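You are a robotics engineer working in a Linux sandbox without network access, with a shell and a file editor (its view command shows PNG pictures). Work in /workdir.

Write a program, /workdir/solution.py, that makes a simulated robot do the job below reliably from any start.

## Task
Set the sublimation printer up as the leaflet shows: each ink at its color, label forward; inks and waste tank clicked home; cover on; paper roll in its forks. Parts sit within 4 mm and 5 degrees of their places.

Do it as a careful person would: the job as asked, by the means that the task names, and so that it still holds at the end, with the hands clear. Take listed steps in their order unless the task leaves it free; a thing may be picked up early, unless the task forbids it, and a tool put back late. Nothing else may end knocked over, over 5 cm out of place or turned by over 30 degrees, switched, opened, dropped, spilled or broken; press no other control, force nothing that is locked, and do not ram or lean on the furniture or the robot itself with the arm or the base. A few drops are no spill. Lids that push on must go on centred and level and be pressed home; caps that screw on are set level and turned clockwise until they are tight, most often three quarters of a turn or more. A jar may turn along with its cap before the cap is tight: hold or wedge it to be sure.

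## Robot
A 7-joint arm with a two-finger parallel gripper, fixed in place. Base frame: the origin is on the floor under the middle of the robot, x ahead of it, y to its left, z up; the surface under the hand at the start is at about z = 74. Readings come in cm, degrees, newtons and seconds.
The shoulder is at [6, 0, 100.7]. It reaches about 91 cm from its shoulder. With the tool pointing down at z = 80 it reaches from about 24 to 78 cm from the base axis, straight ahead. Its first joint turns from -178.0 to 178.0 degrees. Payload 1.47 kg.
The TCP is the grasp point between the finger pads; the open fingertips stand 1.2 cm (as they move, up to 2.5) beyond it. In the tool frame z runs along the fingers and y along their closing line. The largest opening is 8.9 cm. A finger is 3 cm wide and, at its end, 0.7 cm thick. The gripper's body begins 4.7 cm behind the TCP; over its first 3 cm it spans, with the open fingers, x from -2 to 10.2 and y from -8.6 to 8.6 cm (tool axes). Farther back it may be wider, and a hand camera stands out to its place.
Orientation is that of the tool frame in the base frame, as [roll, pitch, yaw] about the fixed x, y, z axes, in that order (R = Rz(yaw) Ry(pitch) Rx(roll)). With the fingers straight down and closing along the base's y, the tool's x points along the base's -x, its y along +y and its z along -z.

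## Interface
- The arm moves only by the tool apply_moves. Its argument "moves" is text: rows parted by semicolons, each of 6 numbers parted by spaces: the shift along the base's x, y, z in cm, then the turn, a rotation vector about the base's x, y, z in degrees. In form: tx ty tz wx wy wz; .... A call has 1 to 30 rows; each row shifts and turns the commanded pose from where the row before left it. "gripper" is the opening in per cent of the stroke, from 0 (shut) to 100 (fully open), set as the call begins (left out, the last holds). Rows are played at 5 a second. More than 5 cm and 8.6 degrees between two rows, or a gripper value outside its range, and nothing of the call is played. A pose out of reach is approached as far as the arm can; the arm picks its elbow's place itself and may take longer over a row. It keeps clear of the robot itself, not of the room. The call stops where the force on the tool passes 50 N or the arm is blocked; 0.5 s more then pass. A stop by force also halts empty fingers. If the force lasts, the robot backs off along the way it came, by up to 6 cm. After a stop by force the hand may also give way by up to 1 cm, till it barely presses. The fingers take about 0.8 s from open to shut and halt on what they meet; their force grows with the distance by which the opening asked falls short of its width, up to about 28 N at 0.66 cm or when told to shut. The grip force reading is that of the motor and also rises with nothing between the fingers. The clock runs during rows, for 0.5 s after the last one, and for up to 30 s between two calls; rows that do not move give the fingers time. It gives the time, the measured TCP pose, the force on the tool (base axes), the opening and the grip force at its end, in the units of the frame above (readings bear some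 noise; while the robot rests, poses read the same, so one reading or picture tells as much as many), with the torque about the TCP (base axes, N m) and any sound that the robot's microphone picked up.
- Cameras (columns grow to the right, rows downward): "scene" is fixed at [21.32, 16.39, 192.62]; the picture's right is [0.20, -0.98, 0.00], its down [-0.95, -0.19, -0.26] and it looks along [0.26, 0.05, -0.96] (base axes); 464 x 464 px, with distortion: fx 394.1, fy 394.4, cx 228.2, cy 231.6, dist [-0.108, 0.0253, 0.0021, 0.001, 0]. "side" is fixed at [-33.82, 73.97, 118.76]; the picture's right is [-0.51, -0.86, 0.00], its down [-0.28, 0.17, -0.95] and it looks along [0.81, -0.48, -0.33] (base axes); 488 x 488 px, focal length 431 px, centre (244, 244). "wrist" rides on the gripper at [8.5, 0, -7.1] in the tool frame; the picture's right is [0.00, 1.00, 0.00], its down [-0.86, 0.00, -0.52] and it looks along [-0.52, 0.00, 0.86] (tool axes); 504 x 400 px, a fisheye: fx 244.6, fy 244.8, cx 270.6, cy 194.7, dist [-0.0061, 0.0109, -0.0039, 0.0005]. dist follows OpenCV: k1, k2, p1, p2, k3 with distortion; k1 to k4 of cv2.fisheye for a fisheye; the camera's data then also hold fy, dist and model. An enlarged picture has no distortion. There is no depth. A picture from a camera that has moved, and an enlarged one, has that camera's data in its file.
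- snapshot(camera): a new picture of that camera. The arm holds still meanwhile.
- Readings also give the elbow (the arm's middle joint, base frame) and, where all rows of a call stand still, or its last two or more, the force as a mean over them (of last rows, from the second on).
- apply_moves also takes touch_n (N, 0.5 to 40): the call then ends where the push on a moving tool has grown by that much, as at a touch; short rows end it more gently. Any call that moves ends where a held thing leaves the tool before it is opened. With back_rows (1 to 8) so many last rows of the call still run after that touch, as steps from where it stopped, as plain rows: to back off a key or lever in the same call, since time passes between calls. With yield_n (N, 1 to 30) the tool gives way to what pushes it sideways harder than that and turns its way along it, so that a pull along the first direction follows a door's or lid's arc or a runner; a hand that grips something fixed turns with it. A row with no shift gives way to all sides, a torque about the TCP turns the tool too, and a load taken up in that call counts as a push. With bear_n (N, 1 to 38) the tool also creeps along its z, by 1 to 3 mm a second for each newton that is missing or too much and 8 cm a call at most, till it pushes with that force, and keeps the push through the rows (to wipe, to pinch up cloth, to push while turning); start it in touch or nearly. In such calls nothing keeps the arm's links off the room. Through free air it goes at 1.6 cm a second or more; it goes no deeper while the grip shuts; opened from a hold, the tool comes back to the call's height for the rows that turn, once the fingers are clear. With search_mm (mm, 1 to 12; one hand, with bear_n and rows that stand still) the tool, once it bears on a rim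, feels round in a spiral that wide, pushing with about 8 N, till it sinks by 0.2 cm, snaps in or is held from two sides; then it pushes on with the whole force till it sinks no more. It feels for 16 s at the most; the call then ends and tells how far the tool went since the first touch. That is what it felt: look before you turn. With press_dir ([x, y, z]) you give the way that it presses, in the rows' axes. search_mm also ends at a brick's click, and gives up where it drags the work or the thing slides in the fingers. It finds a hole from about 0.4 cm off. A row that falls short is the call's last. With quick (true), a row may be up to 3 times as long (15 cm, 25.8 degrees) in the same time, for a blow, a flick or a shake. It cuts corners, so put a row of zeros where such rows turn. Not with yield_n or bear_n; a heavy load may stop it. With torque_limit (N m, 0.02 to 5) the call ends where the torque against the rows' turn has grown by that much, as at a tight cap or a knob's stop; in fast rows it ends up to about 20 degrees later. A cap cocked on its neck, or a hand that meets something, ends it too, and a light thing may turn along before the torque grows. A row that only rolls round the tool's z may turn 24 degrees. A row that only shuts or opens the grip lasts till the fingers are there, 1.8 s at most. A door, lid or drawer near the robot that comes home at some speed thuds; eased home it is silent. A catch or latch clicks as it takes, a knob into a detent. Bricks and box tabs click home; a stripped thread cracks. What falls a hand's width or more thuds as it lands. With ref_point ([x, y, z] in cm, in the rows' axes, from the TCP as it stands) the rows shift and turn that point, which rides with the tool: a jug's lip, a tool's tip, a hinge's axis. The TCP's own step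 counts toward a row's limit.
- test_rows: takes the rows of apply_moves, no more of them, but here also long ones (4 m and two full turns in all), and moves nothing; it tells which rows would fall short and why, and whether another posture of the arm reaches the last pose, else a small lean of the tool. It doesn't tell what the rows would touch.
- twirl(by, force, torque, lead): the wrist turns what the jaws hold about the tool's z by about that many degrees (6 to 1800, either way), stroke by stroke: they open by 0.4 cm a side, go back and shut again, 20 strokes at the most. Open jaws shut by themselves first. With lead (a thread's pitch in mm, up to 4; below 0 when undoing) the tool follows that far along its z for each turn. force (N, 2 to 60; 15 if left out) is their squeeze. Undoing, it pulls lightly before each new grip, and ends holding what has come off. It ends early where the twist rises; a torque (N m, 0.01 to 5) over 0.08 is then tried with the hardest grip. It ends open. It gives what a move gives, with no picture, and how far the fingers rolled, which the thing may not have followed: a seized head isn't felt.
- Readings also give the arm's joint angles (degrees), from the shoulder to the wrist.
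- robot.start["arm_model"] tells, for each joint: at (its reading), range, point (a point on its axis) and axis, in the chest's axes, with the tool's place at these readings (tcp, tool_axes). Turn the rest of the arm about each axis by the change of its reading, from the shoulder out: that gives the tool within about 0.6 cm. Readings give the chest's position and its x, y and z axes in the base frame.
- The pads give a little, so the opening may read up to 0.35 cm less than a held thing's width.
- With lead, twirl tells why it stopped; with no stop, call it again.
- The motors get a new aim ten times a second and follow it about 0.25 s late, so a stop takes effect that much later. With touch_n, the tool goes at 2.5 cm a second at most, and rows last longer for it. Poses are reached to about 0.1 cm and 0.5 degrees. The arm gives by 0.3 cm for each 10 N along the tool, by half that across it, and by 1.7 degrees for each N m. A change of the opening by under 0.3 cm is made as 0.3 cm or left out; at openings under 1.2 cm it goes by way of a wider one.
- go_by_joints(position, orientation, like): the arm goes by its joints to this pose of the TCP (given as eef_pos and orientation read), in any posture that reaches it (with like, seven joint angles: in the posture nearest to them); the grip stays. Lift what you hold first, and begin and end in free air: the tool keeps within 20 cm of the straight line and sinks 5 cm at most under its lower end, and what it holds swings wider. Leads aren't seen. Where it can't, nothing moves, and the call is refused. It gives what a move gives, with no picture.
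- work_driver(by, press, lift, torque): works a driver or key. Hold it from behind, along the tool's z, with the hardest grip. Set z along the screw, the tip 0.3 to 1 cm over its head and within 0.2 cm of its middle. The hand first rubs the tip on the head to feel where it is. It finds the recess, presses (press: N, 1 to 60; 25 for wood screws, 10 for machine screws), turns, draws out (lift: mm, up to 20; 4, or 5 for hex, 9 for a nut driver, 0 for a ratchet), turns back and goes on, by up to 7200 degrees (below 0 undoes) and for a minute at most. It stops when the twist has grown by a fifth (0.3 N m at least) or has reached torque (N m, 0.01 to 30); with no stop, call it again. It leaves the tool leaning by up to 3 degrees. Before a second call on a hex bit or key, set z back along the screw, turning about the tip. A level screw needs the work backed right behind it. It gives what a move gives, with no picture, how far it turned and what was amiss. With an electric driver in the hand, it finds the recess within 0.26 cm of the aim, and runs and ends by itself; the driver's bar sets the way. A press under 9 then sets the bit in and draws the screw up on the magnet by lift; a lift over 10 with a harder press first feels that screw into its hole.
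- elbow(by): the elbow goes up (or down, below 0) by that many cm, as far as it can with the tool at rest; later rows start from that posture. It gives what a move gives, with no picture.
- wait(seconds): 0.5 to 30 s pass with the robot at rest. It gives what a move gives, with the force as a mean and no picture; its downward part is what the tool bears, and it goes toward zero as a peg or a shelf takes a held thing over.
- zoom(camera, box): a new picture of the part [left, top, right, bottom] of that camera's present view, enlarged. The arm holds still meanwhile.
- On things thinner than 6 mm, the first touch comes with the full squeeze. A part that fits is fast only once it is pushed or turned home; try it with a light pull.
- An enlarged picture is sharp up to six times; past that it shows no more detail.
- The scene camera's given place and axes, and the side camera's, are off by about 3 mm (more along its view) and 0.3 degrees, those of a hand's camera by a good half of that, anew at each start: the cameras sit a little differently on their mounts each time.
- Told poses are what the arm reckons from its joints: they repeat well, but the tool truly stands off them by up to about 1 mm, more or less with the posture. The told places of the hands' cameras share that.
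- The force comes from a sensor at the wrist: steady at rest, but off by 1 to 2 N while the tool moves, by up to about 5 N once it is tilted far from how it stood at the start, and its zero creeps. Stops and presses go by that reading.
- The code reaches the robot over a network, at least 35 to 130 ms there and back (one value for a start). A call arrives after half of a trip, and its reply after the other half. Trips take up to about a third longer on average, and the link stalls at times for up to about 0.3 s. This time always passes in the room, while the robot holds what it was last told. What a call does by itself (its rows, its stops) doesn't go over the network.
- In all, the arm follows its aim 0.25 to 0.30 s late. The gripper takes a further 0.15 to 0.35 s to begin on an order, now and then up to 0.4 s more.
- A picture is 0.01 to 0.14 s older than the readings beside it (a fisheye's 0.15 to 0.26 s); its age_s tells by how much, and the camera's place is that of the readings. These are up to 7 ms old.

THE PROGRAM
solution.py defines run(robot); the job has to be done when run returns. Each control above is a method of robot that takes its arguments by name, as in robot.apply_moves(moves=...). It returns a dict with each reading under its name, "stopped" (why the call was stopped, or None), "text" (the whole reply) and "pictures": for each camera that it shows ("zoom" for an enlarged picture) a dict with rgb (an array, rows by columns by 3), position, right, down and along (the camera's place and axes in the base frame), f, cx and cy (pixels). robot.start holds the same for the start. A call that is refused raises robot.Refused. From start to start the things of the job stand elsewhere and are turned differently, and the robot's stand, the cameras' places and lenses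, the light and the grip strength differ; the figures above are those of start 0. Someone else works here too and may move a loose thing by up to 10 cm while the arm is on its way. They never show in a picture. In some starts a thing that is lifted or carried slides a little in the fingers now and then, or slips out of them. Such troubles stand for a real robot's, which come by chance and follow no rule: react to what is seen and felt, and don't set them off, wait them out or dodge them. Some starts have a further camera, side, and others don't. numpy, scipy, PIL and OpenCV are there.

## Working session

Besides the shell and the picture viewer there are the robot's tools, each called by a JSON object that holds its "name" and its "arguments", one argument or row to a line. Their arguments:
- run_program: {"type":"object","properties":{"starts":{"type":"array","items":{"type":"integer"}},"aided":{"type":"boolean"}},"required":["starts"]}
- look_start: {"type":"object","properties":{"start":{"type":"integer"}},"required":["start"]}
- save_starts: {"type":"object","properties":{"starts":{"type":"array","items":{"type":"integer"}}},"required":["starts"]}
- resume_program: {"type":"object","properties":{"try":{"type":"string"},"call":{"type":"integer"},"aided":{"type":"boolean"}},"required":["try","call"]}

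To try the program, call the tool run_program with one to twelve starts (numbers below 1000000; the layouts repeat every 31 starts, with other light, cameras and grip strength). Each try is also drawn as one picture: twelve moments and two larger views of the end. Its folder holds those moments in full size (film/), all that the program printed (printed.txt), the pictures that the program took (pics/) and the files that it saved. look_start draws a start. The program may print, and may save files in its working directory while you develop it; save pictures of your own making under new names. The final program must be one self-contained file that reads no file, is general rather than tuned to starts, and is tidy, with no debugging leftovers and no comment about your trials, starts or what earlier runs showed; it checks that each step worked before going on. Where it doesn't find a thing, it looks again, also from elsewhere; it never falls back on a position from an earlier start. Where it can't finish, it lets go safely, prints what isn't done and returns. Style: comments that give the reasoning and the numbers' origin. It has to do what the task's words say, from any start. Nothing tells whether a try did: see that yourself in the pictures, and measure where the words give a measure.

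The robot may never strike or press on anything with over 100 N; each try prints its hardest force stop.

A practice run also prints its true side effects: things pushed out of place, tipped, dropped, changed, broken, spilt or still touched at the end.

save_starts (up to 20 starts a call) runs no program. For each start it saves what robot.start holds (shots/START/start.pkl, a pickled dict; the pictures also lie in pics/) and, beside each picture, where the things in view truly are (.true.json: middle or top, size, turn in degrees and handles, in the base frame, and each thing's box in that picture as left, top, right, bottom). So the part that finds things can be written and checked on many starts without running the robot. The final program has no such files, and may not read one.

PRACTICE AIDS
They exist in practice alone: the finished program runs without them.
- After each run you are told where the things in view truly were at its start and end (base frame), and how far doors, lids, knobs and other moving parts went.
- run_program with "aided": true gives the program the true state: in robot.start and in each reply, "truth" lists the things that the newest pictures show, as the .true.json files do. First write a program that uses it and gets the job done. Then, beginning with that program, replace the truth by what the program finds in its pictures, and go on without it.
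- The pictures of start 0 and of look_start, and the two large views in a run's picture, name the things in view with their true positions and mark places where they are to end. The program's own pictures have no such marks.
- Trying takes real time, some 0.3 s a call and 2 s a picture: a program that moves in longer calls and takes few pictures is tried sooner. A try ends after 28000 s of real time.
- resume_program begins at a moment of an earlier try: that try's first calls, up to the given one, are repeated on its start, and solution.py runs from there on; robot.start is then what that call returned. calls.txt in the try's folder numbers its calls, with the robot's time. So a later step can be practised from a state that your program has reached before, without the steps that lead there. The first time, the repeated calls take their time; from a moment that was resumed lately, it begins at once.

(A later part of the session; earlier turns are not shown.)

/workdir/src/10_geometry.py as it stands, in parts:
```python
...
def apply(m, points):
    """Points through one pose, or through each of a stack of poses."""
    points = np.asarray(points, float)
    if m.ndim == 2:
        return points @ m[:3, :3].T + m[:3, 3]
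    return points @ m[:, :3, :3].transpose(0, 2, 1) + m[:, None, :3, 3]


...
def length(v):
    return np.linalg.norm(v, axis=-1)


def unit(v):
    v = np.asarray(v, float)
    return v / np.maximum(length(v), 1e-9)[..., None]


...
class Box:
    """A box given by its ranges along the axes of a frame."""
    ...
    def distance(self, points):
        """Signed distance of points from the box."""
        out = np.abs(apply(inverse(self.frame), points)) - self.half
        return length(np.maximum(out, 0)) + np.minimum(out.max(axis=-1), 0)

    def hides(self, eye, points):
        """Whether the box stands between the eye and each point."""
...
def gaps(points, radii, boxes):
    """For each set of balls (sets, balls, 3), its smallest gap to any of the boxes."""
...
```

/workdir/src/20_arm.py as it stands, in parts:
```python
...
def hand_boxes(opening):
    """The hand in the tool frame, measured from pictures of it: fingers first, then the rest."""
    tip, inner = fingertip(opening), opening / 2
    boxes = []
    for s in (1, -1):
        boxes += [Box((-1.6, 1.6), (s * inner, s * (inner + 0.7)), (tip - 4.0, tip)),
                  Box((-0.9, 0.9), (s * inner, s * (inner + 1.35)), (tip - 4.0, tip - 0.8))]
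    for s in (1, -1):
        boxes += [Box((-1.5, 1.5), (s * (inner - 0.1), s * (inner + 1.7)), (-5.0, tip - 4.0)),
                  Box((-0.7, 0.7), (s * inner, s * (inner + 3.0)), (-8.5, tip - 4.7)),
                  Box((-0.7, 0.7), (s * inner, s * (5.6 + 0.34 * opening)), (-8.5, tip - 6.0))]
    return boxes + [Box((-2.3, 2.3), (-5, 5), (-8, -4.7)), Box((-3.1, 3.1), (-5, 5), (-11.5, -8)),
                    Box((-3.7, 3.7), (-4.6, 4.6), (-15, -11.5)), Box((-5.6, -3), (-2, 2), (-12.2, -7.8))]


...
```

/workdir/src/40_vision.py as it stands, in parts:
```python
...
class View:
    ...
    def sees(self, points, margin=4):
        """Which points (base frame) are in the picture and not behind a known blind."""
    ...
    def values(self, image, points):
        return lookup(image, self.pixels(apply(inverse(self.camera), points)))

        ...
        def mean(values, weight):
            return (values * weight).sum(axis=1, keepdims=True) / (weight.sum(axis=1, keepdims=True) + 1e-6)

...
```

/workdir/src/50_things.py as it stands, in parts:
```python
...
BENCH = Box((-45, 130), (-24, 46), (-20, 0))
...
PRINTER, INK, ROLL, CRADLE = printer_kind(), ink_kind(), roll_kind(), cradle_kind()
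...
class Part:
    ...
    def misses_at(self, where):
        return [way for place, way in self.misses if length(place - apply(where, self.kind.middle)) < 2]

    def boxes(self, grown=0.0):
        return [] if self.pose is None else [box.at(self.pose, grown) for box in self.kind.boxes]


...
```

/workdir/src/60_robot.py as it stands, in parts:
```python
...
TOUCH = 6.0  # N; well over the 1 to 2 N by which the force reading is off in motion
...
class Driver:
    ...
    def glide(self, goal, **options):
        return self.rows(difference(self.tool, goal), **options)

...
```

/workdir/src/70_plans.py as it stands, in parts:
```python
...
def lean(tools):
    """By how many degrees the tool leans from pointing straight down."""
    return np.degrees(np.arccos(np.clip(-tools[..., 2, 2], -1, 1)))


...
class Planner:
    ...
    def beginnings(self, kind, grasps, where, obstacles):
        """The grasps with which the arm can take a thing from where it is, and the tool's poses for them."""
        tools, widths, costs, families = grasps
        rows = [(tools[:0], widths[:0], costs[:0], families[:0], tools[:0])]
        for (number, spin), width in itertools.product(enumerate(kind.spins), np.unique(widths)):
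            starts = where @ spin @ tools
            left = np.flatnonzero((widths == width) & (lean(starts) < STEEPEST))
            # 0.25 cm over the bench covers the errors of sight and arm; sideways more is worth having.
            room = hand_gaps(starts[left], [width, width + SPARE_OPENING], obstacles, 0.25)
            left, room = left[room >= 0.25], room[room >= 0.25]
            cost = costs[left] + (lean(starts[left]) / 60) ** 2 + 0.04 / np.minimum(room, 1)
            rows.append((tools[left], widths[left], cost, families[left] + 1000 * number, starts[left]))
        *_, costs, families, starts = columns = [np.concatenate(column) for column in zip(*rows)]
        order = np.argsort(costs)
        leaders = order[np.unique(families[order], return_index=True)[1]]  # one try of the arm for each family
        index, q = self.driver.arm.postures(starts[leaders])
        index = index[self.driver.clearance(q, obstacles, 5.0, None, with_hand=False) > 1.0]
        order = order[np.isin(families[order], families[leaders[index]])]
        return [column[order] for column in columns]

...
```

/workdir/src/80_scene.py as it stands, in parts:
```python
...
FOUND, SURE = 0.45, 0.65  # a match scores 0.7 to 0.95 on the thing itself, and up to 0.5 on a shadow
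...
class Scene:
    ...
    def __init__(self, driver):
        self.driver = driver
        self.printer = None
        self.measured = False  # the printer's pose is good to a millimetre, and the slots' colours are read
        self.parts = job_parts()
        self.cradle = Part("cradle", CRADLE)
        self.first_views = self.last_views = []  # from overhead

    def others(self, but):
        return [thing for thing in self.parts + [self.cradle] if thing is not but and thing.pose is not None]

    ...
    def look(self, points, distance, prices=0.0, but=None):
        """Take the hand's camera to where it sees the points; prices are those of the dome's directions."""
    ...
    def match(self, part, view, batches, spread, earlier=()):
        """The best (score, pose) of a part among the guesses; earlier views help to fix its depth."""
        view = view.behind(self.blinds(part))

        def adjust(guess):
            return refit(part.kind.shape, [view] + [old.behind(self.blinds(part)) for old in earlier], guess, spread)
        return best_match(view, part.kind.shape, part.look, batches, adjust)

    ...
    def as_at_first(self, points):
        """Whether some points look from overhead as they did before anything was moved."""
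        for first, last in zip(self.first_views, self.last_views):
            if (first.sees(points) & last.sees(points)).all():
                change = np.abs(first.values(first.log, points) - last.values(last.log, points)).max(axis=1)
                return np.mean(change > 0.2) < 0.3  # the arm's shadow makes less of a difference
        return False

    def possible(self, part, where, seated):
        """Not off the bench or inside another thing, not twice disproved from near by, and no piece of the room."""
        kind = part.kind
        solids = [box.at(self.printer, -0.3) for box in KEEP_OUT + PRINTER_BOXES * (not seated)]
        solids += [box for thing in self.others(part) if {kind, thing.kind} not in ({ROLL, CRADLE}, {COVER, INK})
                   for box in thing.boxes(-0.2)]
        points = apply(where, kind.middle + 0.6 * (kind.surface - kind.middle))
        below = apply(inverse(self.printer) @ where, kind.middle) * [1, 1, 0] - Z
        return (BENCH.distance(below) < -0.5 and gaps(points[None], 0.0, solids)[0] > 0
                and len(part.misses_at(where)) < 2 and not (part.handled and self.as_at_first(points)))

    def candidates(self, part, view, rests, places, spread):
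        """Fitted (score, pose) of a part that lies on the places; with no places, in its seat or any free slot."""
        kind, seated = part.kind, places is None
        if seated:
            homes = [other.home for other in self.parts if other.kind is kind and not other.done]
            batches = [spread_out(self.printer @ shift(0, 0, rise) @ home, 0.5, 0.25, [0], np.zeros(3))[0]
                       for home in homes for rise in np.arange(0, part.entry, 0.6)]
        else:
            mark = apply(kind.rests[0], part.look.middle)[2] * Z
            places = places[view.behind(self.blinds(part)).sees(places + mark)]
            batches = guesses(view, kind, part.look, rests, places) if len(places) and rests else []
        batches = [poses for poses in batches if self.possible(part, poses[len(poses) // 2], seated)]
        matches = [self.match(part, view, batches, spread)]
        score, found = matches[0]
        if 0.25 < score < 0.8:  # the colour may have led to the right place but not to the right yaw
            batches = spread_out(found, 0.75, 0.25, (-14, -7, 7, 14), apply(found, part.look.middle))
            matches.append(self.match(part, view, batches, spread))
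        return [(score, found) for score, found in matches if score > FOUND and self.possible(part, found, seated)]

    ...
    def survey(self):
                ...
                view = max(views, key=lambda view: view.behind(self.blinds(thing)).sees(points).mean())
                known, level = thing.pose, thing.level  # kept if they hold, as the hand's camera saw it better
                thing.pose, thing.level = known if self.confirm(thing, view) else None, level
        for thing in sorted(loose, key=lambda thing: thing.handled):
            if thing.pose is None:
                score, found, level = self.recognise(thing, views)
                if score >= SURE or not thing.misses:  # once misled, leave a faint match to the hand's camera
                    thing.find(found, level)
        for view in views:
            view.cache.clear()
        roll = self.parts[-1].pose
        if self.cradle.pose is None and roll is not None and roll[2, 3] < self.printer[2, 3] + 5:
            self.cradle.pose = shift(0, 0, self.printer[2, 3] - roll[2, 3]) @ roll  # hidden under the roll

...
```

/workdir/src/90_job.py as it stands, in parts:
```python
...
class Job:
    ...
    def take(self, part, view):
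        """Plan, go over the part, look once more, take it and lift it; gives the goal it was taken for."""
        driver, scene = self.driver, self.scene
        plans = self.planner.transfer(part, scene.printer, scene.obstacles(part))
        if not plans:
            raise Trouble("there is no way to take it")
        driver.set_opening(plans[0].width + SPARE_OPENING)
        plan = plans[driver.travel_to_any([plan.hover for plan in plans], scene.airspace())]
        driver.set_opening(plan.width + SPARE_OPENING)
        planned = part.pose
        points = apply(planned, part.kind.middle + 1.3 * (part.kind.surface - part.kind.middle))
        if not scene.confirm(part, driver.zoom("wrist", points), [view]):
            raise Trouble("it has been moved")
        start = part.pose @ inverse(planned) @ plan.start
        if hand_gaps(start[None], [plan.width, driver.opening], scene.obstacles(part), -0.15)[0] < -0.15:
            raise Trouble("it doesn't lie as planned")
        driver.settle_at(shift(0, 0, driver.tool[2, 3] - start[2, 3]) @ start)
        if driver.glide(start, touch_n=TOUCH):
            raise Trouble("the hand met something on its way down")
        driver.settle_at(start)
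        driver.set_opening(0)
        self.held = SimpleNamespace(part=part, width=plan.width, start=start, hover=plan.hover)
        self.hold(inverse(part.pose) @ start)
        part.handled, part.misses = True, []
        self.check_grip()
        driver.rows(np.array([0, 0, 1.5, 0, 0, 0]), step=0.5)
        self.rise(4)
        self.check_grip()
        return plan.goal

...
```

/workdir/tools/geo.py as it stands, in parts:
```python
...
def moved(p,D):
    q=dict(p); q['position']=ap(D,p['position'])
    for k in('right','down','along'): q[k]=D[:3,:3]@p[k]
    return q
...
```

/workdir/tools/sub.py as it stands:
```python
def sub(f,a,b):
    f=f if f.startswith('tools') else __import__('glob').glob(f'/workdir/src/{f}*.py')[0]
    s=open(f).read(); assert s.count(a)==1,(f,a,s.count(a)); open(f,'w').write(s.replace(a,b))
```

```bash
cd /workdir && awk -F'[][]' '$2>=476 && $2<=530' runs/029_start18/log.txt | grep -E "match yellow|SURVEY|ADV" | cut -c1-150 | head -40; echo; awk -F'[][]' '$2>=1300' runs/029_start18/log.txt | grep -E "match cover|SURVEY|ADV|>>>|TAKE|PLAN" | awk '!/ 0\.[2-4][0-9] \[/' | cut -c1-130 | head -120
```

```text
[476] SURVEY
[478]   match yellow ink v45 level 0.28 [-12.34 -14.63   0.    -0.09   0.06 177.55]
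[478]   match yellow ink v45 level 0.31 [ -12.52  -14.9     0.     -0.03    0.08 -179.08]
[478]   match yellow ink v47 level 0.31 [-12.38 -14.87   0.    -0.1    0.03 176.64]
[478]   match yellow ink v47 level 0.32 [-12.42 -14.95   0.    -0.02   0.01 177.99]
[478]   match yellow ink v47 level 0.26 [ -5.68 -17.2   13.19  89.91   0.04 164.57]
[478]   match yellow ink v47 level 0.30 [ -5.24 -16.42  13.19  89.92   0.05 170.11]
[478]   match yellow ink v48 level 0.27 [  -3.7   -17.82   13.19   89.88    0.07 -176.57]
[478]   match yellow ink v48 level 0.31 [ -5.05 -17.38  13.19  89.86   0.07 170.45]
[478]   match yellow ink v48 level 0.32 [ -5.27 -17.31  13.94  89.92  -0.   167.06]
[478]   match yellow ink v48 level 0.29 [  -3.54  -17.02   13.94   89.93    0.06 -177.39]
[478]   match yellow ink v47 loose 0.31 [  -6.91  -14.08    4.19  179.84  -60.27 -174.76]
[478]   match yellow ink v47 loose 0.67 [ -6.69 -15.61   4.47  -0.91   0.16  -0.39]
[478] ADVANCE yellow ink
[478] SURVEY
[478]   match yellow ink v52 level 0.30 [-12.56 -14.84   0.    -0.07   0.03 171.59]
[478]   match yellow ink v52 level 0.28 [-12.56 -14.85   0.    -0.07   0.05 171.76]
[478]   match yellow ink v54 level 0.35 [-15.84 -10.53   2.51  90.08  -0.1   31.83]
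[478]   match yellow ink v54 level 0.30 [-16.37 -11.21   2.5   90.09  -0.17  41.2 ]
[478]   match yellow ink v54 level 0.28 [ -4.68 -17.71  13.19  89.9    0.01 173.5 ]
[478]   match yellow ink v54 level 0.30 [ -5.52 -17.56  13.19  89.89   0.03 167.72]
[478]   match yellow ink v54 level 0.25 [ -5.63 -17.62  13.94  89.91   0.04 164.47]
[478]   match yellow ink v55 level 0.31 [ -5.22 -17.32  13.94  89.93   0.01 167.37]
[478]   match yellow ink v55 level 0.32 [ -4.78 -16.95  13.94  89.93  -0.01 171.57]
[478]   match yellow ink v54 loose 0.34 [  -6.75  -14.05    4.25  178.96  -62.8  -173.51]
[478]   match yellow ink v54 loose 0.67 [ -6.68 -15.61   4.51  -0.91   0.16  -0.38]
[502]   match yellow ink v58 level 0.32 [ -6.61 -15.76   1.1   -1.     0.04  -0.  ]
[502]   match yellow ink v58 level 0.85 [ -6.45 -15.32   1.11  -0.99   0.15   0.  ]
[502]   match yellow ink v58 level 0.32 [ -5.36 -16.24   2.5   90.02   0.1  -98.53]
[502]   match yellow ink v58 level 0.29 [ -4.87 -16.02   2.5   90.02   0.14 -95.68]
[502]   match yellow ink v58 loose 0.27 [ -6.38 -13.24   0.85  -0.98  -0.12   0.18]
[502]   match yellow ink v58 loose 0.84 [ -6.57 -15.38   0.66  -0.98   0.16   0.07]
[506]   match yellow ink v59 level 0.44 [ -6.73 -16.76   1.1   -0.98   0.19  -0.  ]
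[506]   match yellow ink v59 level 0.55 [ -6.49 -15.67   1.1   -1.     0.04  -0.  ]
[506]   match yellow ink v59 level 0.39 [ -4.63 -14.29   2.5   90.03   0.08 -98.19]
[506]   match yellow ink v59 level 0.36 [  -4.68  -14.6     2.49   90.04    0.08 -101.35]
[506]   match yellow ink v59 loose 0.80 [ -6.24 -15.46   1.43  -1.     0.01   0.04]
[512]   match yellow ink v60 level 0.43 [ -6.28 -13.94   1.1   -1.    -0.08  -0.  ]
[512]   match yellow ink v60 level 0.89 [ -6.37 -15.25   1.11  -0.99   0.15   0.  ]
[512]   match yellow ink v60 loose 0.40 [  -6.09  -13.92    4.52  177.1   -63.01 -172.67]

[1300] >>> cover: dropped on purpose
[1302] SURVEY
[1306]   match cover v257 level 0.57 [ -6.8   -5.47  14.1   90.14   0.1  -90.08]
[1306]   match cover v257 level 0.55 [ -6.81  -5.4   14.1   90.14   0.1  -88.21]
[1306]   match cover v257 level 0.50 [-13.36  -5.77  11.45  -0.    -0.06  85.11]
[1306]   match cover v257 level 0.59 [-13.11  -5.95  11.45  -0.02  -0.06  90.  ]
[1306]   match cover v257 loose 0.59 [-12.15  -6.26  14.62  -3.14  -2.12  85.23]
[1306]   match cover v257 loose 0.75 [-11.79  -6.16  14.46  -8.77  -2.52  89.28]
[1306]   match cover v257 loose 0.52 [-9.78 -5.12 12.53 -0.74  2.    0.31]
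[1306]   match cover v258 loose 0.53 [-9.97 -6.43 11.42  0.84 -1.11 -0.35]
[1306]   match cover v259 level 0.56 [-13.44  -5.55  10.7   -0.04  -0.06  91.82]
[1306]   match cover v259 level 0.55 [-13.28  -5.63  10.7   -0.02  -0.03  88.74]
[1306]   match cover v259 level 0.58 [-13.25  -5.67  11.45  -0.06  -0.06  92.86]
[1306]   match cover v259 level 0.58 [-12.96  -5.77  11.45  -0.1   -0.05  88.61]
[1306]   match cover v259 loose 0.63 [-12.24  -6.16  14.57  -3.37   0.13  92.23]
[1306]   match cover v259 loose 0.51 [-12.05  -6.35  14.49  -5.77   0.42  96.8 ]
[1306]   match cover v261 level 0.65 [ 14.17  -5.67  16.6  179.95  -0.08  90.23]
[1306]   match cover v261 level 0.62 [ 14.17  -5.67  16.6  179.94  -0.08  90.25]
[1306] ADVANCE cover
[1335] >>> cover: it isn't where it was
[1337] SURVEY
[1340]   match cover v265 level 0.56 [-13.54  -5.63  10.7   -0.01  -0.06  85.2 ]
[1340]   match cover v265 level 0.62 [-13.33  -5.84  10.7   -0.03  -0.08  89.99]
[1340]   match cover v265 level 0.53 [-13.36  -5.78  11.45  -0.01  -0.08  85.34]
[1340]   match cover v265 level 0.68 [-13.1   -5.76  11.45  -0.03  -0.06  90.01]
[1340]   match cover v265 loose 0.61 [-12.15  -6.27  14.63  -3.35  -1.99  84.96]
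[1340]   match cover v265 loose 0.75 [-11.79  -6.16  14.46  -8.77  -2.49  89.29]
[1340]   match cover v267 level 0.60 [-13.42  -5.54  10.7   -0.03  -0.05  91.47]
[1340]   match cover v267 level 0.51 [-13.51  -5.66  10.7   -0.04  -0.01  95.75]
[1340]   match cover v267 level 0.59 [-13.24  -5.66  11.45  -0.06  -0.06  92.27]
[1340]   match cover v267 level 0.56 [-12.97  -5.77  11.45  -0.11  -0.05  88.67]
[1340]   match cover v267 loose 0.63 [-12.25  -6.15  14.54  -3.44   0.06  92.17]
[1340]   match cover v267 loose 0.53 [-11.91  -6.37  14.51  -6.03  -0.38  85.4 ]
[1340]   match cover v269 level 0.65 [14.29 -6.07 10.7  -0.06 -0.08 90.15]
[1340]   match cover v269 level 0.68 [14.29 -5.43 10.7  -0.1  -0.07 90.2 ]
[1340] ADVANCE cover
[1368] >>> cover: it isn't where it was
[1370] SURVEY
[1374]   match cover v273 level 0.56 [-13.52  -5.63  10.7   -0.02  -0.07  85.19]
[1374]   match cover v273 level 0.59 [-13.33  -5.84  10.7   -0.04  -0.09  89.98]
[1374]   match cover v273 level 0.53 [-13.34  -5.77  11.45  -0.02  -0.09  85.38]
[1374]   match cover v273 level 0.59 [-13.11  -5.95  11.45  -0.03  -0.08  89.99]
[1374]   match cover v273 loose 0.52 [-9.59 -5.24 13.15 -0.97  1.73  0.29]
[1374]   match cover v275 level 0.60 [-13.43  -5.54  10.7   -0.04  -0.05  91.51]
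[1374]   match cover v275 level 0.53 [-13.51  -5.67  10.7   -0.04  -0.02  95.75]
[1374]   match cover v275 level 0.57 [-13.32  -5.65  11.45  -0.06  -0.08  93.8 ]
[1374]   match cover v275 level 0.55 [-12.96  -5.76  11.45  -0.11  -0.07  88.67]
[1374]   match cover v276 level 0.51 [ -5.05  -5.67  16.6  179.96  -0.05  89.41]
[1374]   match cover v277 level 0.64 [14.29 -6.07 10.7  -0.05 -0.08 90.12]
[1374]   match cover v277 level 0.68 [14.29 -5.43 10.7  -0.1  -0.07 90.2 ]
[1374] ADVANCE cover
[1401] >>> cover: it isn't where it was
[1402] SURVEY
[1404]   match cover v281 level 0.53 [ -6.8   -5.47  14.1   90.14   0.09 -90.1 ]
[1404]   match cover v281 level 0.57 [ -6.82  -5.4   14.1   90.13   0.09 -88.18]
[1404]   match cover v281 level 0.52 [-13.36  -5.77  11.45  -0.01  -0.07  85.38]
[1404]   match cover v281 level 0.58 [-13.11  -5.95  11.45  -0.02  -0.06  90.  ]
[1404]   match cover v281 loose 0.53 [-9.6  -5.24 13.15 -1.27  1.77  0.35]
[1404]   match cover v283 level 0.60 [-13.43  -5.54  10.7   -0.03  -0.05  91.5 ]
[1404]   match cover v283 level 0.54 [-13.5   -5.66  10.7   -0.04  -0.02  95.47]
[1404]   match cover v283 level 0.60 [-13.25  -5.66  11.45  -0.07  -0.07  92.55]
[1404]   match cover v283 level 0.55 [-12.96  -5.77  11.45  -0.13  -0.07  88.67]
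[1404]   match cover v284 level 0.50 [ -4.11  -5.68  16.61 179.97  -0.05  90.27]
[1404]   match cover v285 level 0.63 [ 14.17  -5.67  16.6  179.94  -0.08  90.21]
[1404]   match cover v285 level 0.63 [ 14.17  -5.67  16.6  179.91  -0.08  90.23]
[1404]   match cover v281 loose 0.71 [-12.7   -4.18  11.65  -6.48 -12.97  86.21]
[1404]   match cover v281 loose 0.77 [-12.71  -5.21  11.5   -7.05 -11.18  86.64]
[1404]   match cover v283 loose 0.54 [-13.36  -4.44  11.88  -0.64 -13.02  91.15]
[1404]   match cover v283 loose 0.72 [-12.82  -4.99  11.42  -5.96 -13.28  86.45]
[1404]   match cover v285 loose 0.71 [ 14.32  -5.36  12.15  -2.03 -11.34  90.87]
[1404]   match cover v285 loose 0.71 [ 14.34  -5.32  12.11  -2.25 -11.88  90.92]
[1404] ADVANCE cover
[1442] >>> cover: it isn't where it was
[1444] SURVEY
[1447]   match cover v289 level 0.53 [-13.56  -5.63  10.7   -0.    -0.05  85.2 ]
[1447]   match cover v289 level 0.69 [-13.32  -5.65  10.7   -0.03  -0.03  90.01]
[1447]   match cover v289 level 0.52 [-13.36  -5.77  11.45  -0.    -0.06  85.27]
[1447]   match cover v289 level 0.58 [-13.11  -5.95  11.45  -0.02  -0.06  90.  ]
[1447]   match cover v289 loose 0.54 [-9.25 -5.42 14.23  0.4   0.96  0.15]
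[1447]   match cover v291 level 0.57 [-13.52  -5.52  10.7   -0.06  -0.07  92.89]
[1447]   match cover v291 level 0.55 [-13.29  -5.64  10.7   -0.07  -0.04  89.54]
[1447]   match cover v291 level 0.59 [-13.31  -5.65  11.45  -0.06  -0.09  93.7 ]
[1447]   match cover v291 level 0.54 [-12.96  -5.76  11.45  -0.1   -0.07  88.59]
[1447]   match cover v293 level 0.66 [ 14.17  -5.67  16.6  179.97  -0.08  90.22]
[1447]   match cover v293 level 0.66 [ 14.17  -5.67  16.6  179.97  -0.08  90.25]
[1447] ADVANCE cover
[1472] >>> cover: it isn't where it was
[1474] SURVEY
[1478]   match cover v297 level 0.51 [-8.47 -6.18 10.7  -0.02 -0.07 82.92]
[1478]   match cover v297 level 0.50 [ -5.82 -10.22  17.95  -0.98   0.22  -0.  ]
[1478]   match cover v297 loose 0.55 [-7.35 -6.96 14.55 -1.26 -1.69 89.85]
[1478]   match cover v299 level 0.55 [  -6.99   -5.82   17.34 -179.98   -0.14   90.2 ]
[1478]   match cover v300 level 0.50 [ -5.05  -5.67  16.61 179.95  -0.06  89.49]
[1478]   match cover v301 level 0.68 [ 14.17  -5.67  16.6  179.96  -0.08  90.23]
[1478]   match cover v301 level 0.67 [ 14.17  -5.67  16.6  179.95  -0.08  90.25]
[1478] ADVANCE cover
[1502] >>> cover: it isn't where it was
[1504] SURVEY
[1508]   match cover v305 level 0.53 [ -6.8   -5.47  14.1   90.14   0.09 -90.1 ]
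[1508]   match cover v305 level 0.50 [ -7.    -6.57  14.1   90.15   0.09 -96.64]
[1508]   match cover v305 level 0.50 [ -5.87 -10.21  17.95  -0.98   0.22  -0.  ]
[1508]   match cover v305 loose 0.53 [-9.2  -5.45 14.33 -0.02  0.6   0.06]
[1508]   match cover v307 level 0.50 [ -7.26  -5.69  16.6  179.94  -0.09  91.48]
[1508]   match cover v307 level 0.56 [  -6.99   -5.82   17.34 -179.98   -0.13   90.25]
[1508]   match cover v305 loose 0.54 [ -7.51  -4.66  13.81  -0.26  28.56 -97.07]
[1508]   match cover v305 loose 0.55 [ -7.69  -4.71  13.76   1.53  29.87 -89.33]
[1508]   match cover v306 loose 0.58 [-12.61  -4.43  11.86  -6.84 -14.29  85.88]
[1508]   match cover v306 loose 0.59 [-12.58  -4.29  11.87  -7.08 -16.24  85.27]
[1508]   match cover v307 loose 0.66 [-12.8   -6.82  11.89  -2.81  10.42  92.14]
[1508]   match cover v307 loose 0.63 [-12.7   -7.02  11.79  -5.99  12.64  94.34]
[1508]   match cover v308 loose 0.54 [-10.19  -9.55  11.34  12.71  -0.51  94.33]
[1508]   match cover v309 loose 0.59 [ 14.15  -4.73  13.73  -1.65 -28.29  92.17]
[1508]   match cover v309 loose 0.54 [ 14.18  -4.26  13.73  -2.26 -28.42  92.44]
[1508] ADVANCE cover
[1508] SURVEY
[1508]   match cover v312 level 0.54 [ -6.8   -5.47  14.1   90.14   0.09 -90.09]
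[1508]   match cover v312 level 0.58 [ -6.82  -5.4   14.1   90.19   0.09 -87.79]
[1508]   match cover v312 loose 0.52 [-9.18 -5.45 14.38  2.1   0.51 -0.31]
[1508]   match cover v312 loose 0.51 [-9.2  -5.43 14.35  3.28  0.65 -0.22]
[1508]   match cover v314 level 0.51 [ -6.84  -5.46  14.1   90.11   0.11 -89.46]
```

```bash
cd /workdir && python tools/show.py 029_start18 5 7 45 47 257 258 259 261 58 && awk -F'[][]' '$2>=1508' runs/029_start18/log.txt | grep -E "match cover|SURVEY|ADV|>>>|TAKE|PLAN" | awk '!/ 0\.[2-6][0-9] \[/' | cut -c1-130 | head -40
```

```text
[1508] ADVANCE cover
[1508] SURVEY
[1678] >>> cover: it isn't where it was
[1680] SURVEY
[1684] ADVANCE cover
[1684] SURVEY
[1780] >>> cover: it isn't where it was
[1781] SURVEY
[1784] ADVANCE cover
[1784] SURVEY
[1961] TAKE cover
[1961] PLAN cover 40 cost 11.5 w 6.8 lean 33/60 drop 0.0 [ 1.64 -5.57 17.2   0.87  0.5   0.  ] [ 91. -19. -43. 141. -33.  22.  29.
[1998] >>> cover: it has been moved
[2003] >>> Not done: cover, waste tank, paper roll
```

View /tmp/a.png

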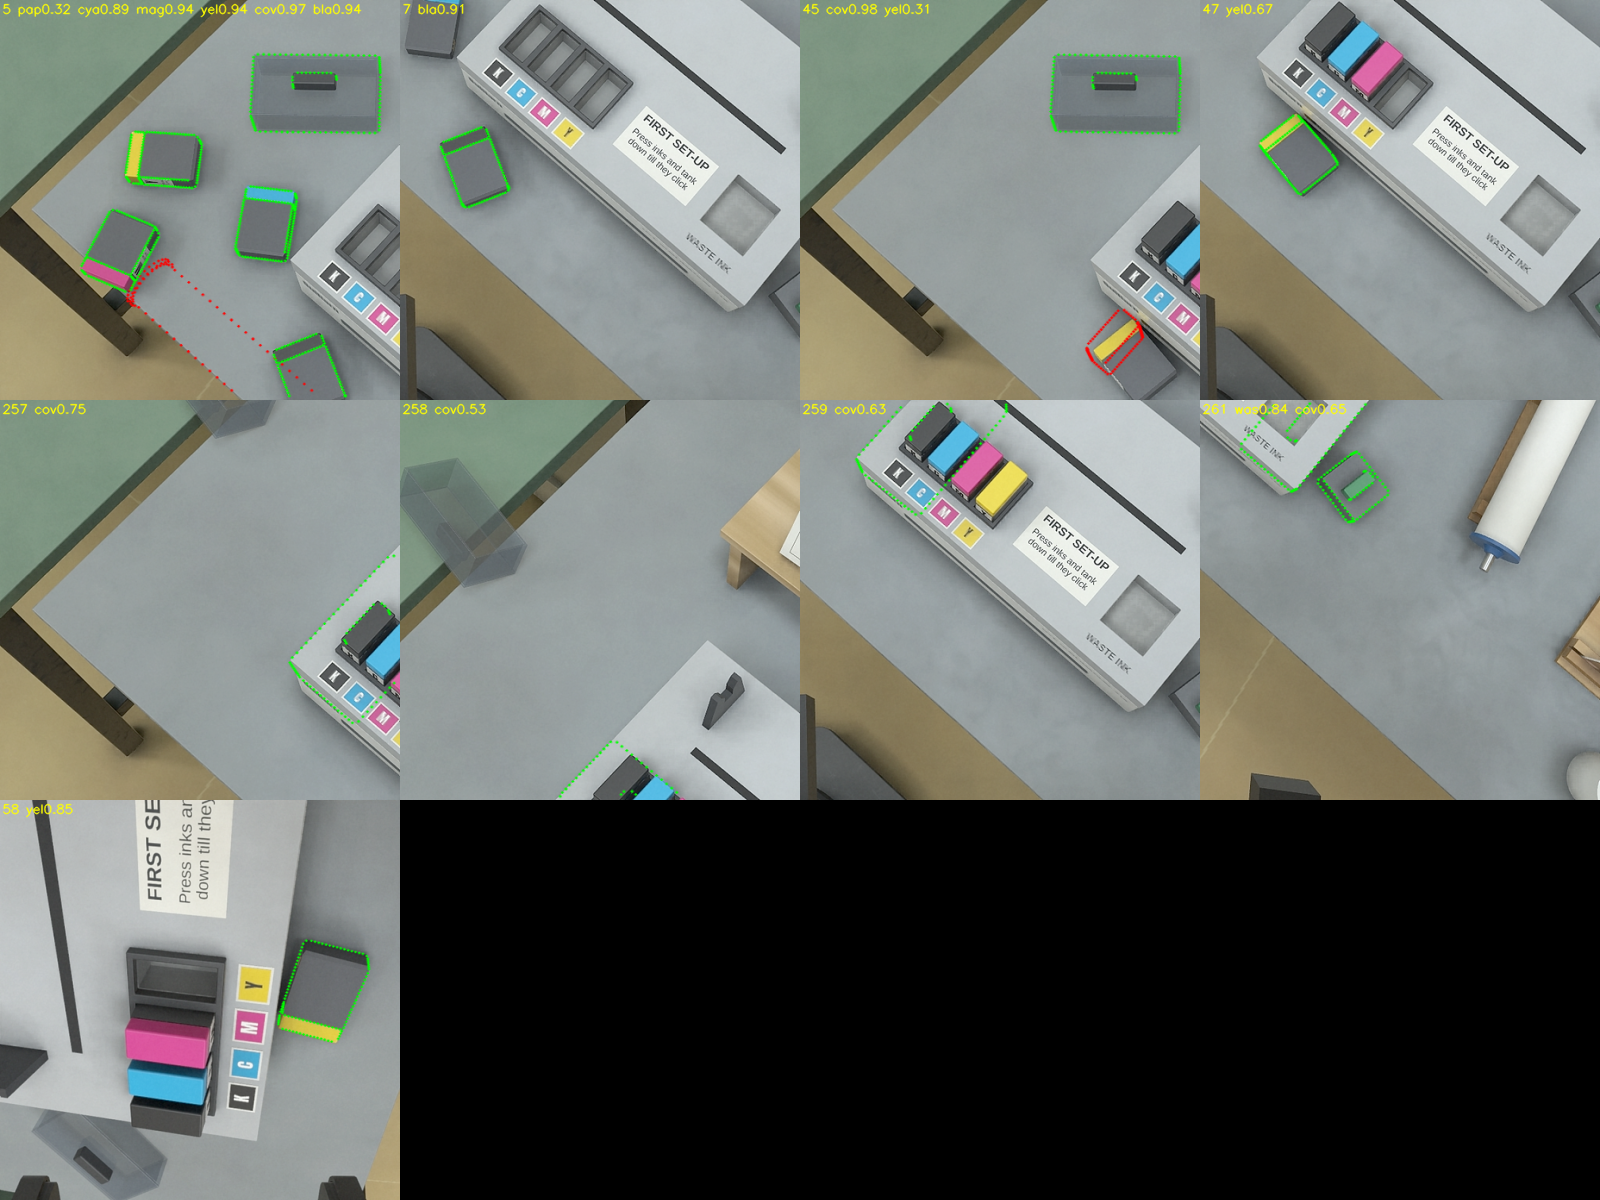

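```bash
cd /workdir && grep -n -A12 "def as_at_first" runs/028_start70/solution.py; grep -n "as_at_first" runs/028_start70/solution.py; grep -n -A32 "def recognise" runs/028_start70/solution.py; sed -n 60,123p src/10_geometry.py; cat tools/sub.py
```

```text
1490:    def as_at_first(self, points):
1491-        """Whether some points look from overhead as they did before anything was moved."""
1492-        for first, last in zip(self.first_views, self.last_views):
1493-            if (first.sees(points) & last.sees(points)).all():
1494-                change = np.abs(first.values(first.log, points) - last.values(last.log, points)).max(axis=1)
1495-                return np.mean(change > 0.2) < 0.3  # the arm's shadow makes less of a difference
1496-        return False
1497-
1498-    def likeliest(self, part, views, anyhow):
1499-        """The best (score, pose) for a part lying the usual way on the bench, or anyhow and also on the printer."""
1500-        kind, best = part.kind, (FOUND, None)
1501-        rests = kind.rests if anyhow else kind.rests[:1]
1502-        if kind is ROLL:
1490:    def as_at_first(self, points):
1513:                    and not (anyhow and part.handled and self.as_at_first(points)))
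1530:    def recognise(self, part, views, anyhow):
1531-        """Search views for a part whose place isn't known."""
1532-        best = self.likeliest(part, views, False)
1533-        if anyhow and best[0] < SURE:
1534-            best = max(best, self.likeliest(part, views, True), key=lambda pair: pair[0])
1535-        part.put(best[1])
1536-        part.level, part.facing_known = part.kind is not ROLL, False
1537-
1538-    def survey(self):
1539-        """Look over the bench from overhead, in six enlarged pictures, for all loose things."""
1540-        driver = self.driver
1541-        self.park()
1542-        driver.scene_error = np.eye(4)
1543-        view = driver.zoom("scene", apply(self.printer, grid((-20, 20), (-13, 13), [DECK])))
1544-        batches = spread_out(self.printer, 1.5, 0.3, [0], self.printer[:3, 3])
1545-        score, found = self.match_printer(view.behind(self.blinds(PRINTER)), batches, 0.3)
1546-        if score < FOUND:
1547-            self.printer = None
1548-            raise Trouble("the printer isn't where it was")
1549-        driver.scene_error = self.printer @ inverse(found)  # the overhead camera is off by up to 1 cm at the bench
1550-        ring = np.array([(21 * np.cos(a), 17 * np.sin(a), 2) for a in np.arange(12) * np.pi / 6])
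1551-        middles = grid((-32, 0, 32), (-11, 11), [0])
1552-        views = [driver.zoom("scene", apply(self.printer, ring + middle)) for middle in middles]
1553-        self.first_views, self.last_views = self.first_views or views, views
1554-        # The black things come last, when the others can no longer be mistaken for them.
1555-        loose = sorted((thing for thing in self.parts + [self.cradle] if not thing.done),
1556-                       key=lambda thing: (thing.look.colour == "black", thing.kind is INK))
1557-        for thing in loose:
1558-            if thing.pose is not None:
1559-                points = apply(thing.pose, thing.kind.surface)
1560-                view = max(views, key=lambda view: view.behind(self.blinds(thing)).sees(points).mean())
1561-                known, level = thing.pose, thing.level  # kept if they hold, as the hand's camera saw it better
1562-                thing.pose, thing.level = known if self.confirm(thing, view) else None, level


def unit(v):
    v = np.asarray(v, float)
    return v / np.maximum(length(v), 1e-9)[..., None]


def axes_from(z, y):
    """The rotation whose z is given and whose y comes nearest to the given one."""
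    z = unit(z)
    x = unit(np.cross(y, z))
    return np.c_[x, np.cross(z, x), z]


def grid(*values):
    return np.array(list(itertools.product(*values)), float)


class Box:
    """A box given by its ranges along the axes of a frame."""

    def __init__(self, xs, ys, zs, frame=np.eye(4)):
        ranges = np.sort(np.array([xs, ys, zs], float), axis=1)
        self.half = (ranges[:, 1] - ranges[:, 0]) / 2
        self.frame = frame @ shift(ranges.mean(axis=1))

    def at(self, frame, grown=0.0):
        return Box(*[(-h, h) for h in self.half + grown], frame @ self.frame)

    def surface(self, spacing):
        """Points on all faces, corners included."""
        points = grid(*[np.linspace(-h, h, int(np.ceil(2 * h / spacing)) + 1) for h in self.half])
        return apply(self.frame, points[(np.abs(points) > self.half - 1e-6).any(axis=1)])

    def distance(self, points):
        """Signed distance of points from the box."""
        out = np.abs(apply(inverse(self.frame), points)) - self.half
        return length(np.maximum(out, 0)) + np.minimum(out.max(axis=-1), 0)

    def hides(self, eye, points):
        """Whether the box stands between the eye and each point."""
        local = inverse(self.frame)
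        start = apply(local, eye)
        ray = apply(local, points) - start
        ray = np.where(np.abs(ray) < 1e-9, 1e-9, ray)
        a, b = (-self.half - start) / ray, (self.half - start) / ray
        enter, leave = np.minimum(a, b).max(axis=-1), np.maximum(a, b).min(axis=-1)
        return (enter < leave) & (enter < 1) & (leave > 0)


def gaps(points, radii, boxes):
    """For each set of balls (sets, balls, 3), its smallest gap to any of the boxes."""
    least = np.full(len(points), 99.0)
    if not len(points):
        return least
    middle = points.mean(axis=1)
    reach = (length(points - middle[:, None]) + radii).max(axis=1)
    for box in boxes:
        near = box.distance(middle) - reach < np.minimum(least, 6.0)
        if near.any():
            least[near] = np.minimum(least[near], (box.distance(points[near]) - radii).min(axis=1))
    return least


def sub(f,a,b):
    f=f if f.startswith('tools') else __import__('glob').glob(f'/workdir/src/{f}*.py')[0]
    s=open(f).read(); assert s.count(a)==1,(f,a,s.count(a)); open(f,'w').write(s.replace(a,b))
```

```bash
cd /workdir && cp -r src /tmp/src_029 && python - <<'E'
exec(open('/workdir/tools/sub.py').read())
sub('80','''    def as_at_first(self, points):
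        """Whether some points look from overhead as they did before anything was moved."""
        for first, last in zip(self.first_views, self.last_views):
            if (first.sees(points) & last.sees(points)).all():
                change = np.abs(first.values(first.log, points) - last.values(last.log, points)).max(axis=1)
                return np.mean(change > 0.2) < 0.3  # the arm's shadow makes less of a difference
        return False

    def possible(self, part, where, seated):
        """Not off the bench or inside another thing, not twice disproved from near by, and no piece of the room."""
''','''    def mistaken(self, part, where, view):
        """Whether the dark patch that tells a dropped black thing is really the black ink or a piece of the room."""
        points = apply(where, 0.4 * np.array(part.look.middle) + 0.6 * part.look.marked[:, :3])
        beyond = points + 6 * unit(points - view.eye)
        if any(box.hides(view.eye, beyond).mean() > 0.5 for thing in self.others(part)
               if thing.look.colour == "black" and thing.kind is INK for box in thing.boxes()):
            return True
        if any(length((points.mean(axis=0) - place)[:2]) < 7 for place in self.first_places):
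            return False  # another dark thing may have lain here
        for first, last in zip(self.first_views, self.last_views):  # the room looks as it did at first
            if (first.sees(points) & last.sees(points)).all():
                change = first.values(first.log, points) - last.values(last.log, points)
                return np.mean(change.max(axis=1) > 0.2) < 0.5  # the arm's shadow darkens less
        return False

    def possible(self, part, where, seated, view):
        """Not off the bench or inside another thing, not twice disproved from near by, and nothing else."""
''')
sub('80','''        return (BENCH.distance(below) < -0.5 and gaps(points[None], 0.0, solids)[0] > 0
                and len(part.misses_at(where)) < 2 and not (part.handled and self.as_at_first(points)))
''','''        doubtful = part.handled and part.look.colour == "black" and not seated
        return (BENCH.distance(below) < -0.5 and gaps(points[None], 0.0, solids)[0] > 0
                and len(part.misses_at(where)) < 2 and not (doubtful and self.mistaken(part, where, view)))
''')
sub('80','''self.possible(part, poses[len(poses) // 2], seated)]''','''self.possible(part, poses[len(poses) // 2], seated, view)]''')
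sub('80','''        return [(score, found) for score, found in matches if score > FOUND and self.possible(part, found, seated)]''',
'''        return [match for match in matches if match[0] > FOUND and self.possible(part, match[1], seated, view)]''')
sub('80','''        self.first_views = self.last_views = []  # from overhead
''','''        self.first_views = self.last_views = []  # from overhead
        self.first_places = []  # where the loose things lay in the first of these
''')
sub('80','''        for view in views:
            view.cache.clear()
''','''        self.first_places = self.first_places or [thing.last_place for thing in self.others(None)]
        for view in views:
            view.cache.clear()
''')
sub('70','''        self.driver = driver

    def transfer''','''        self.driver = driver
        self.blocked = []  # tool poses that the hand couldn't get down to, though all seemed free

    def transfer''')
sub('70','''            cost = costs[left] + (lean(starts[left]) / 60) ** 2 + 0.04 / np.minimum(room, 1)
''','''            cost = costs[left] + (lean(starts[left]) / 60) ** 2 + 0.04 / np.minimum(room, 1)
            for tool in self.blocked:  # shun what is within 4 cm and some 25 degrees of a blocked grasp
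                apart = starts[left] - tool
                cost += 4 * (length(apart[:, :3, 3]) < 4) * (length(length(apart[:, :3, :3])) < 0.6)
''')
sub('90','''        if driver.glide(start, touch_n=TOUCH):
''','''        if driver.glide(start, touch_n=TOUCH):
            self.planner.blocked.append(start)
''')
sub('20','''Box((-2.3, 2.3), (-5, 5), (-8, -4.7))''','''Box((-2.3, 2.7), (-5, 5), (-8, -4.7))''')
E
grep -n "def length" -A3 src/10_geometry.py; grep -l "left the tool\|isn't in the fingers\|dropped on" runs/0[12]*/log.txt | tr '\n' ' '; grep -h -A22 "left the tool;" runs/027_start63/log.txt | cut -c1-140 | head -60
```

```text
58:def length(v):
59-    return np.linalg.norm(v, axis=-1)
60-
61-
runs/013_start1/log.txt runs/015_start1/log.txt runs/015_start4/log.txt runs/015_start9/log.txt runs/016_start13/log.txt runs/016_start2/log.txt runs/016_start7/log.txt runs/017_start15/log.txt runs/017_start26/log.txt runs/017_start7/log.txt runs/017_start8/log.txt runs/020_start11/log.txt runs/020_start17/log.txt runs/020_start20/log.txt runs/023_start14/log.txt runs/023_start16/log.txt runs/023_start25/log.txt runs/024_start38/log.txt runs/024_start58/log.txt runs/024_start60/log.txt runs/026_start57/log.txt runs/027_start75/log.txt runs/028_start70/log.txt runs/028_start79/log.txt runs/028_start80/log.txt runs/029_start1/log.txt runs/029_start10/log.txt runs/029_start18/log.txt runs/029_start2/log.txt 
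```

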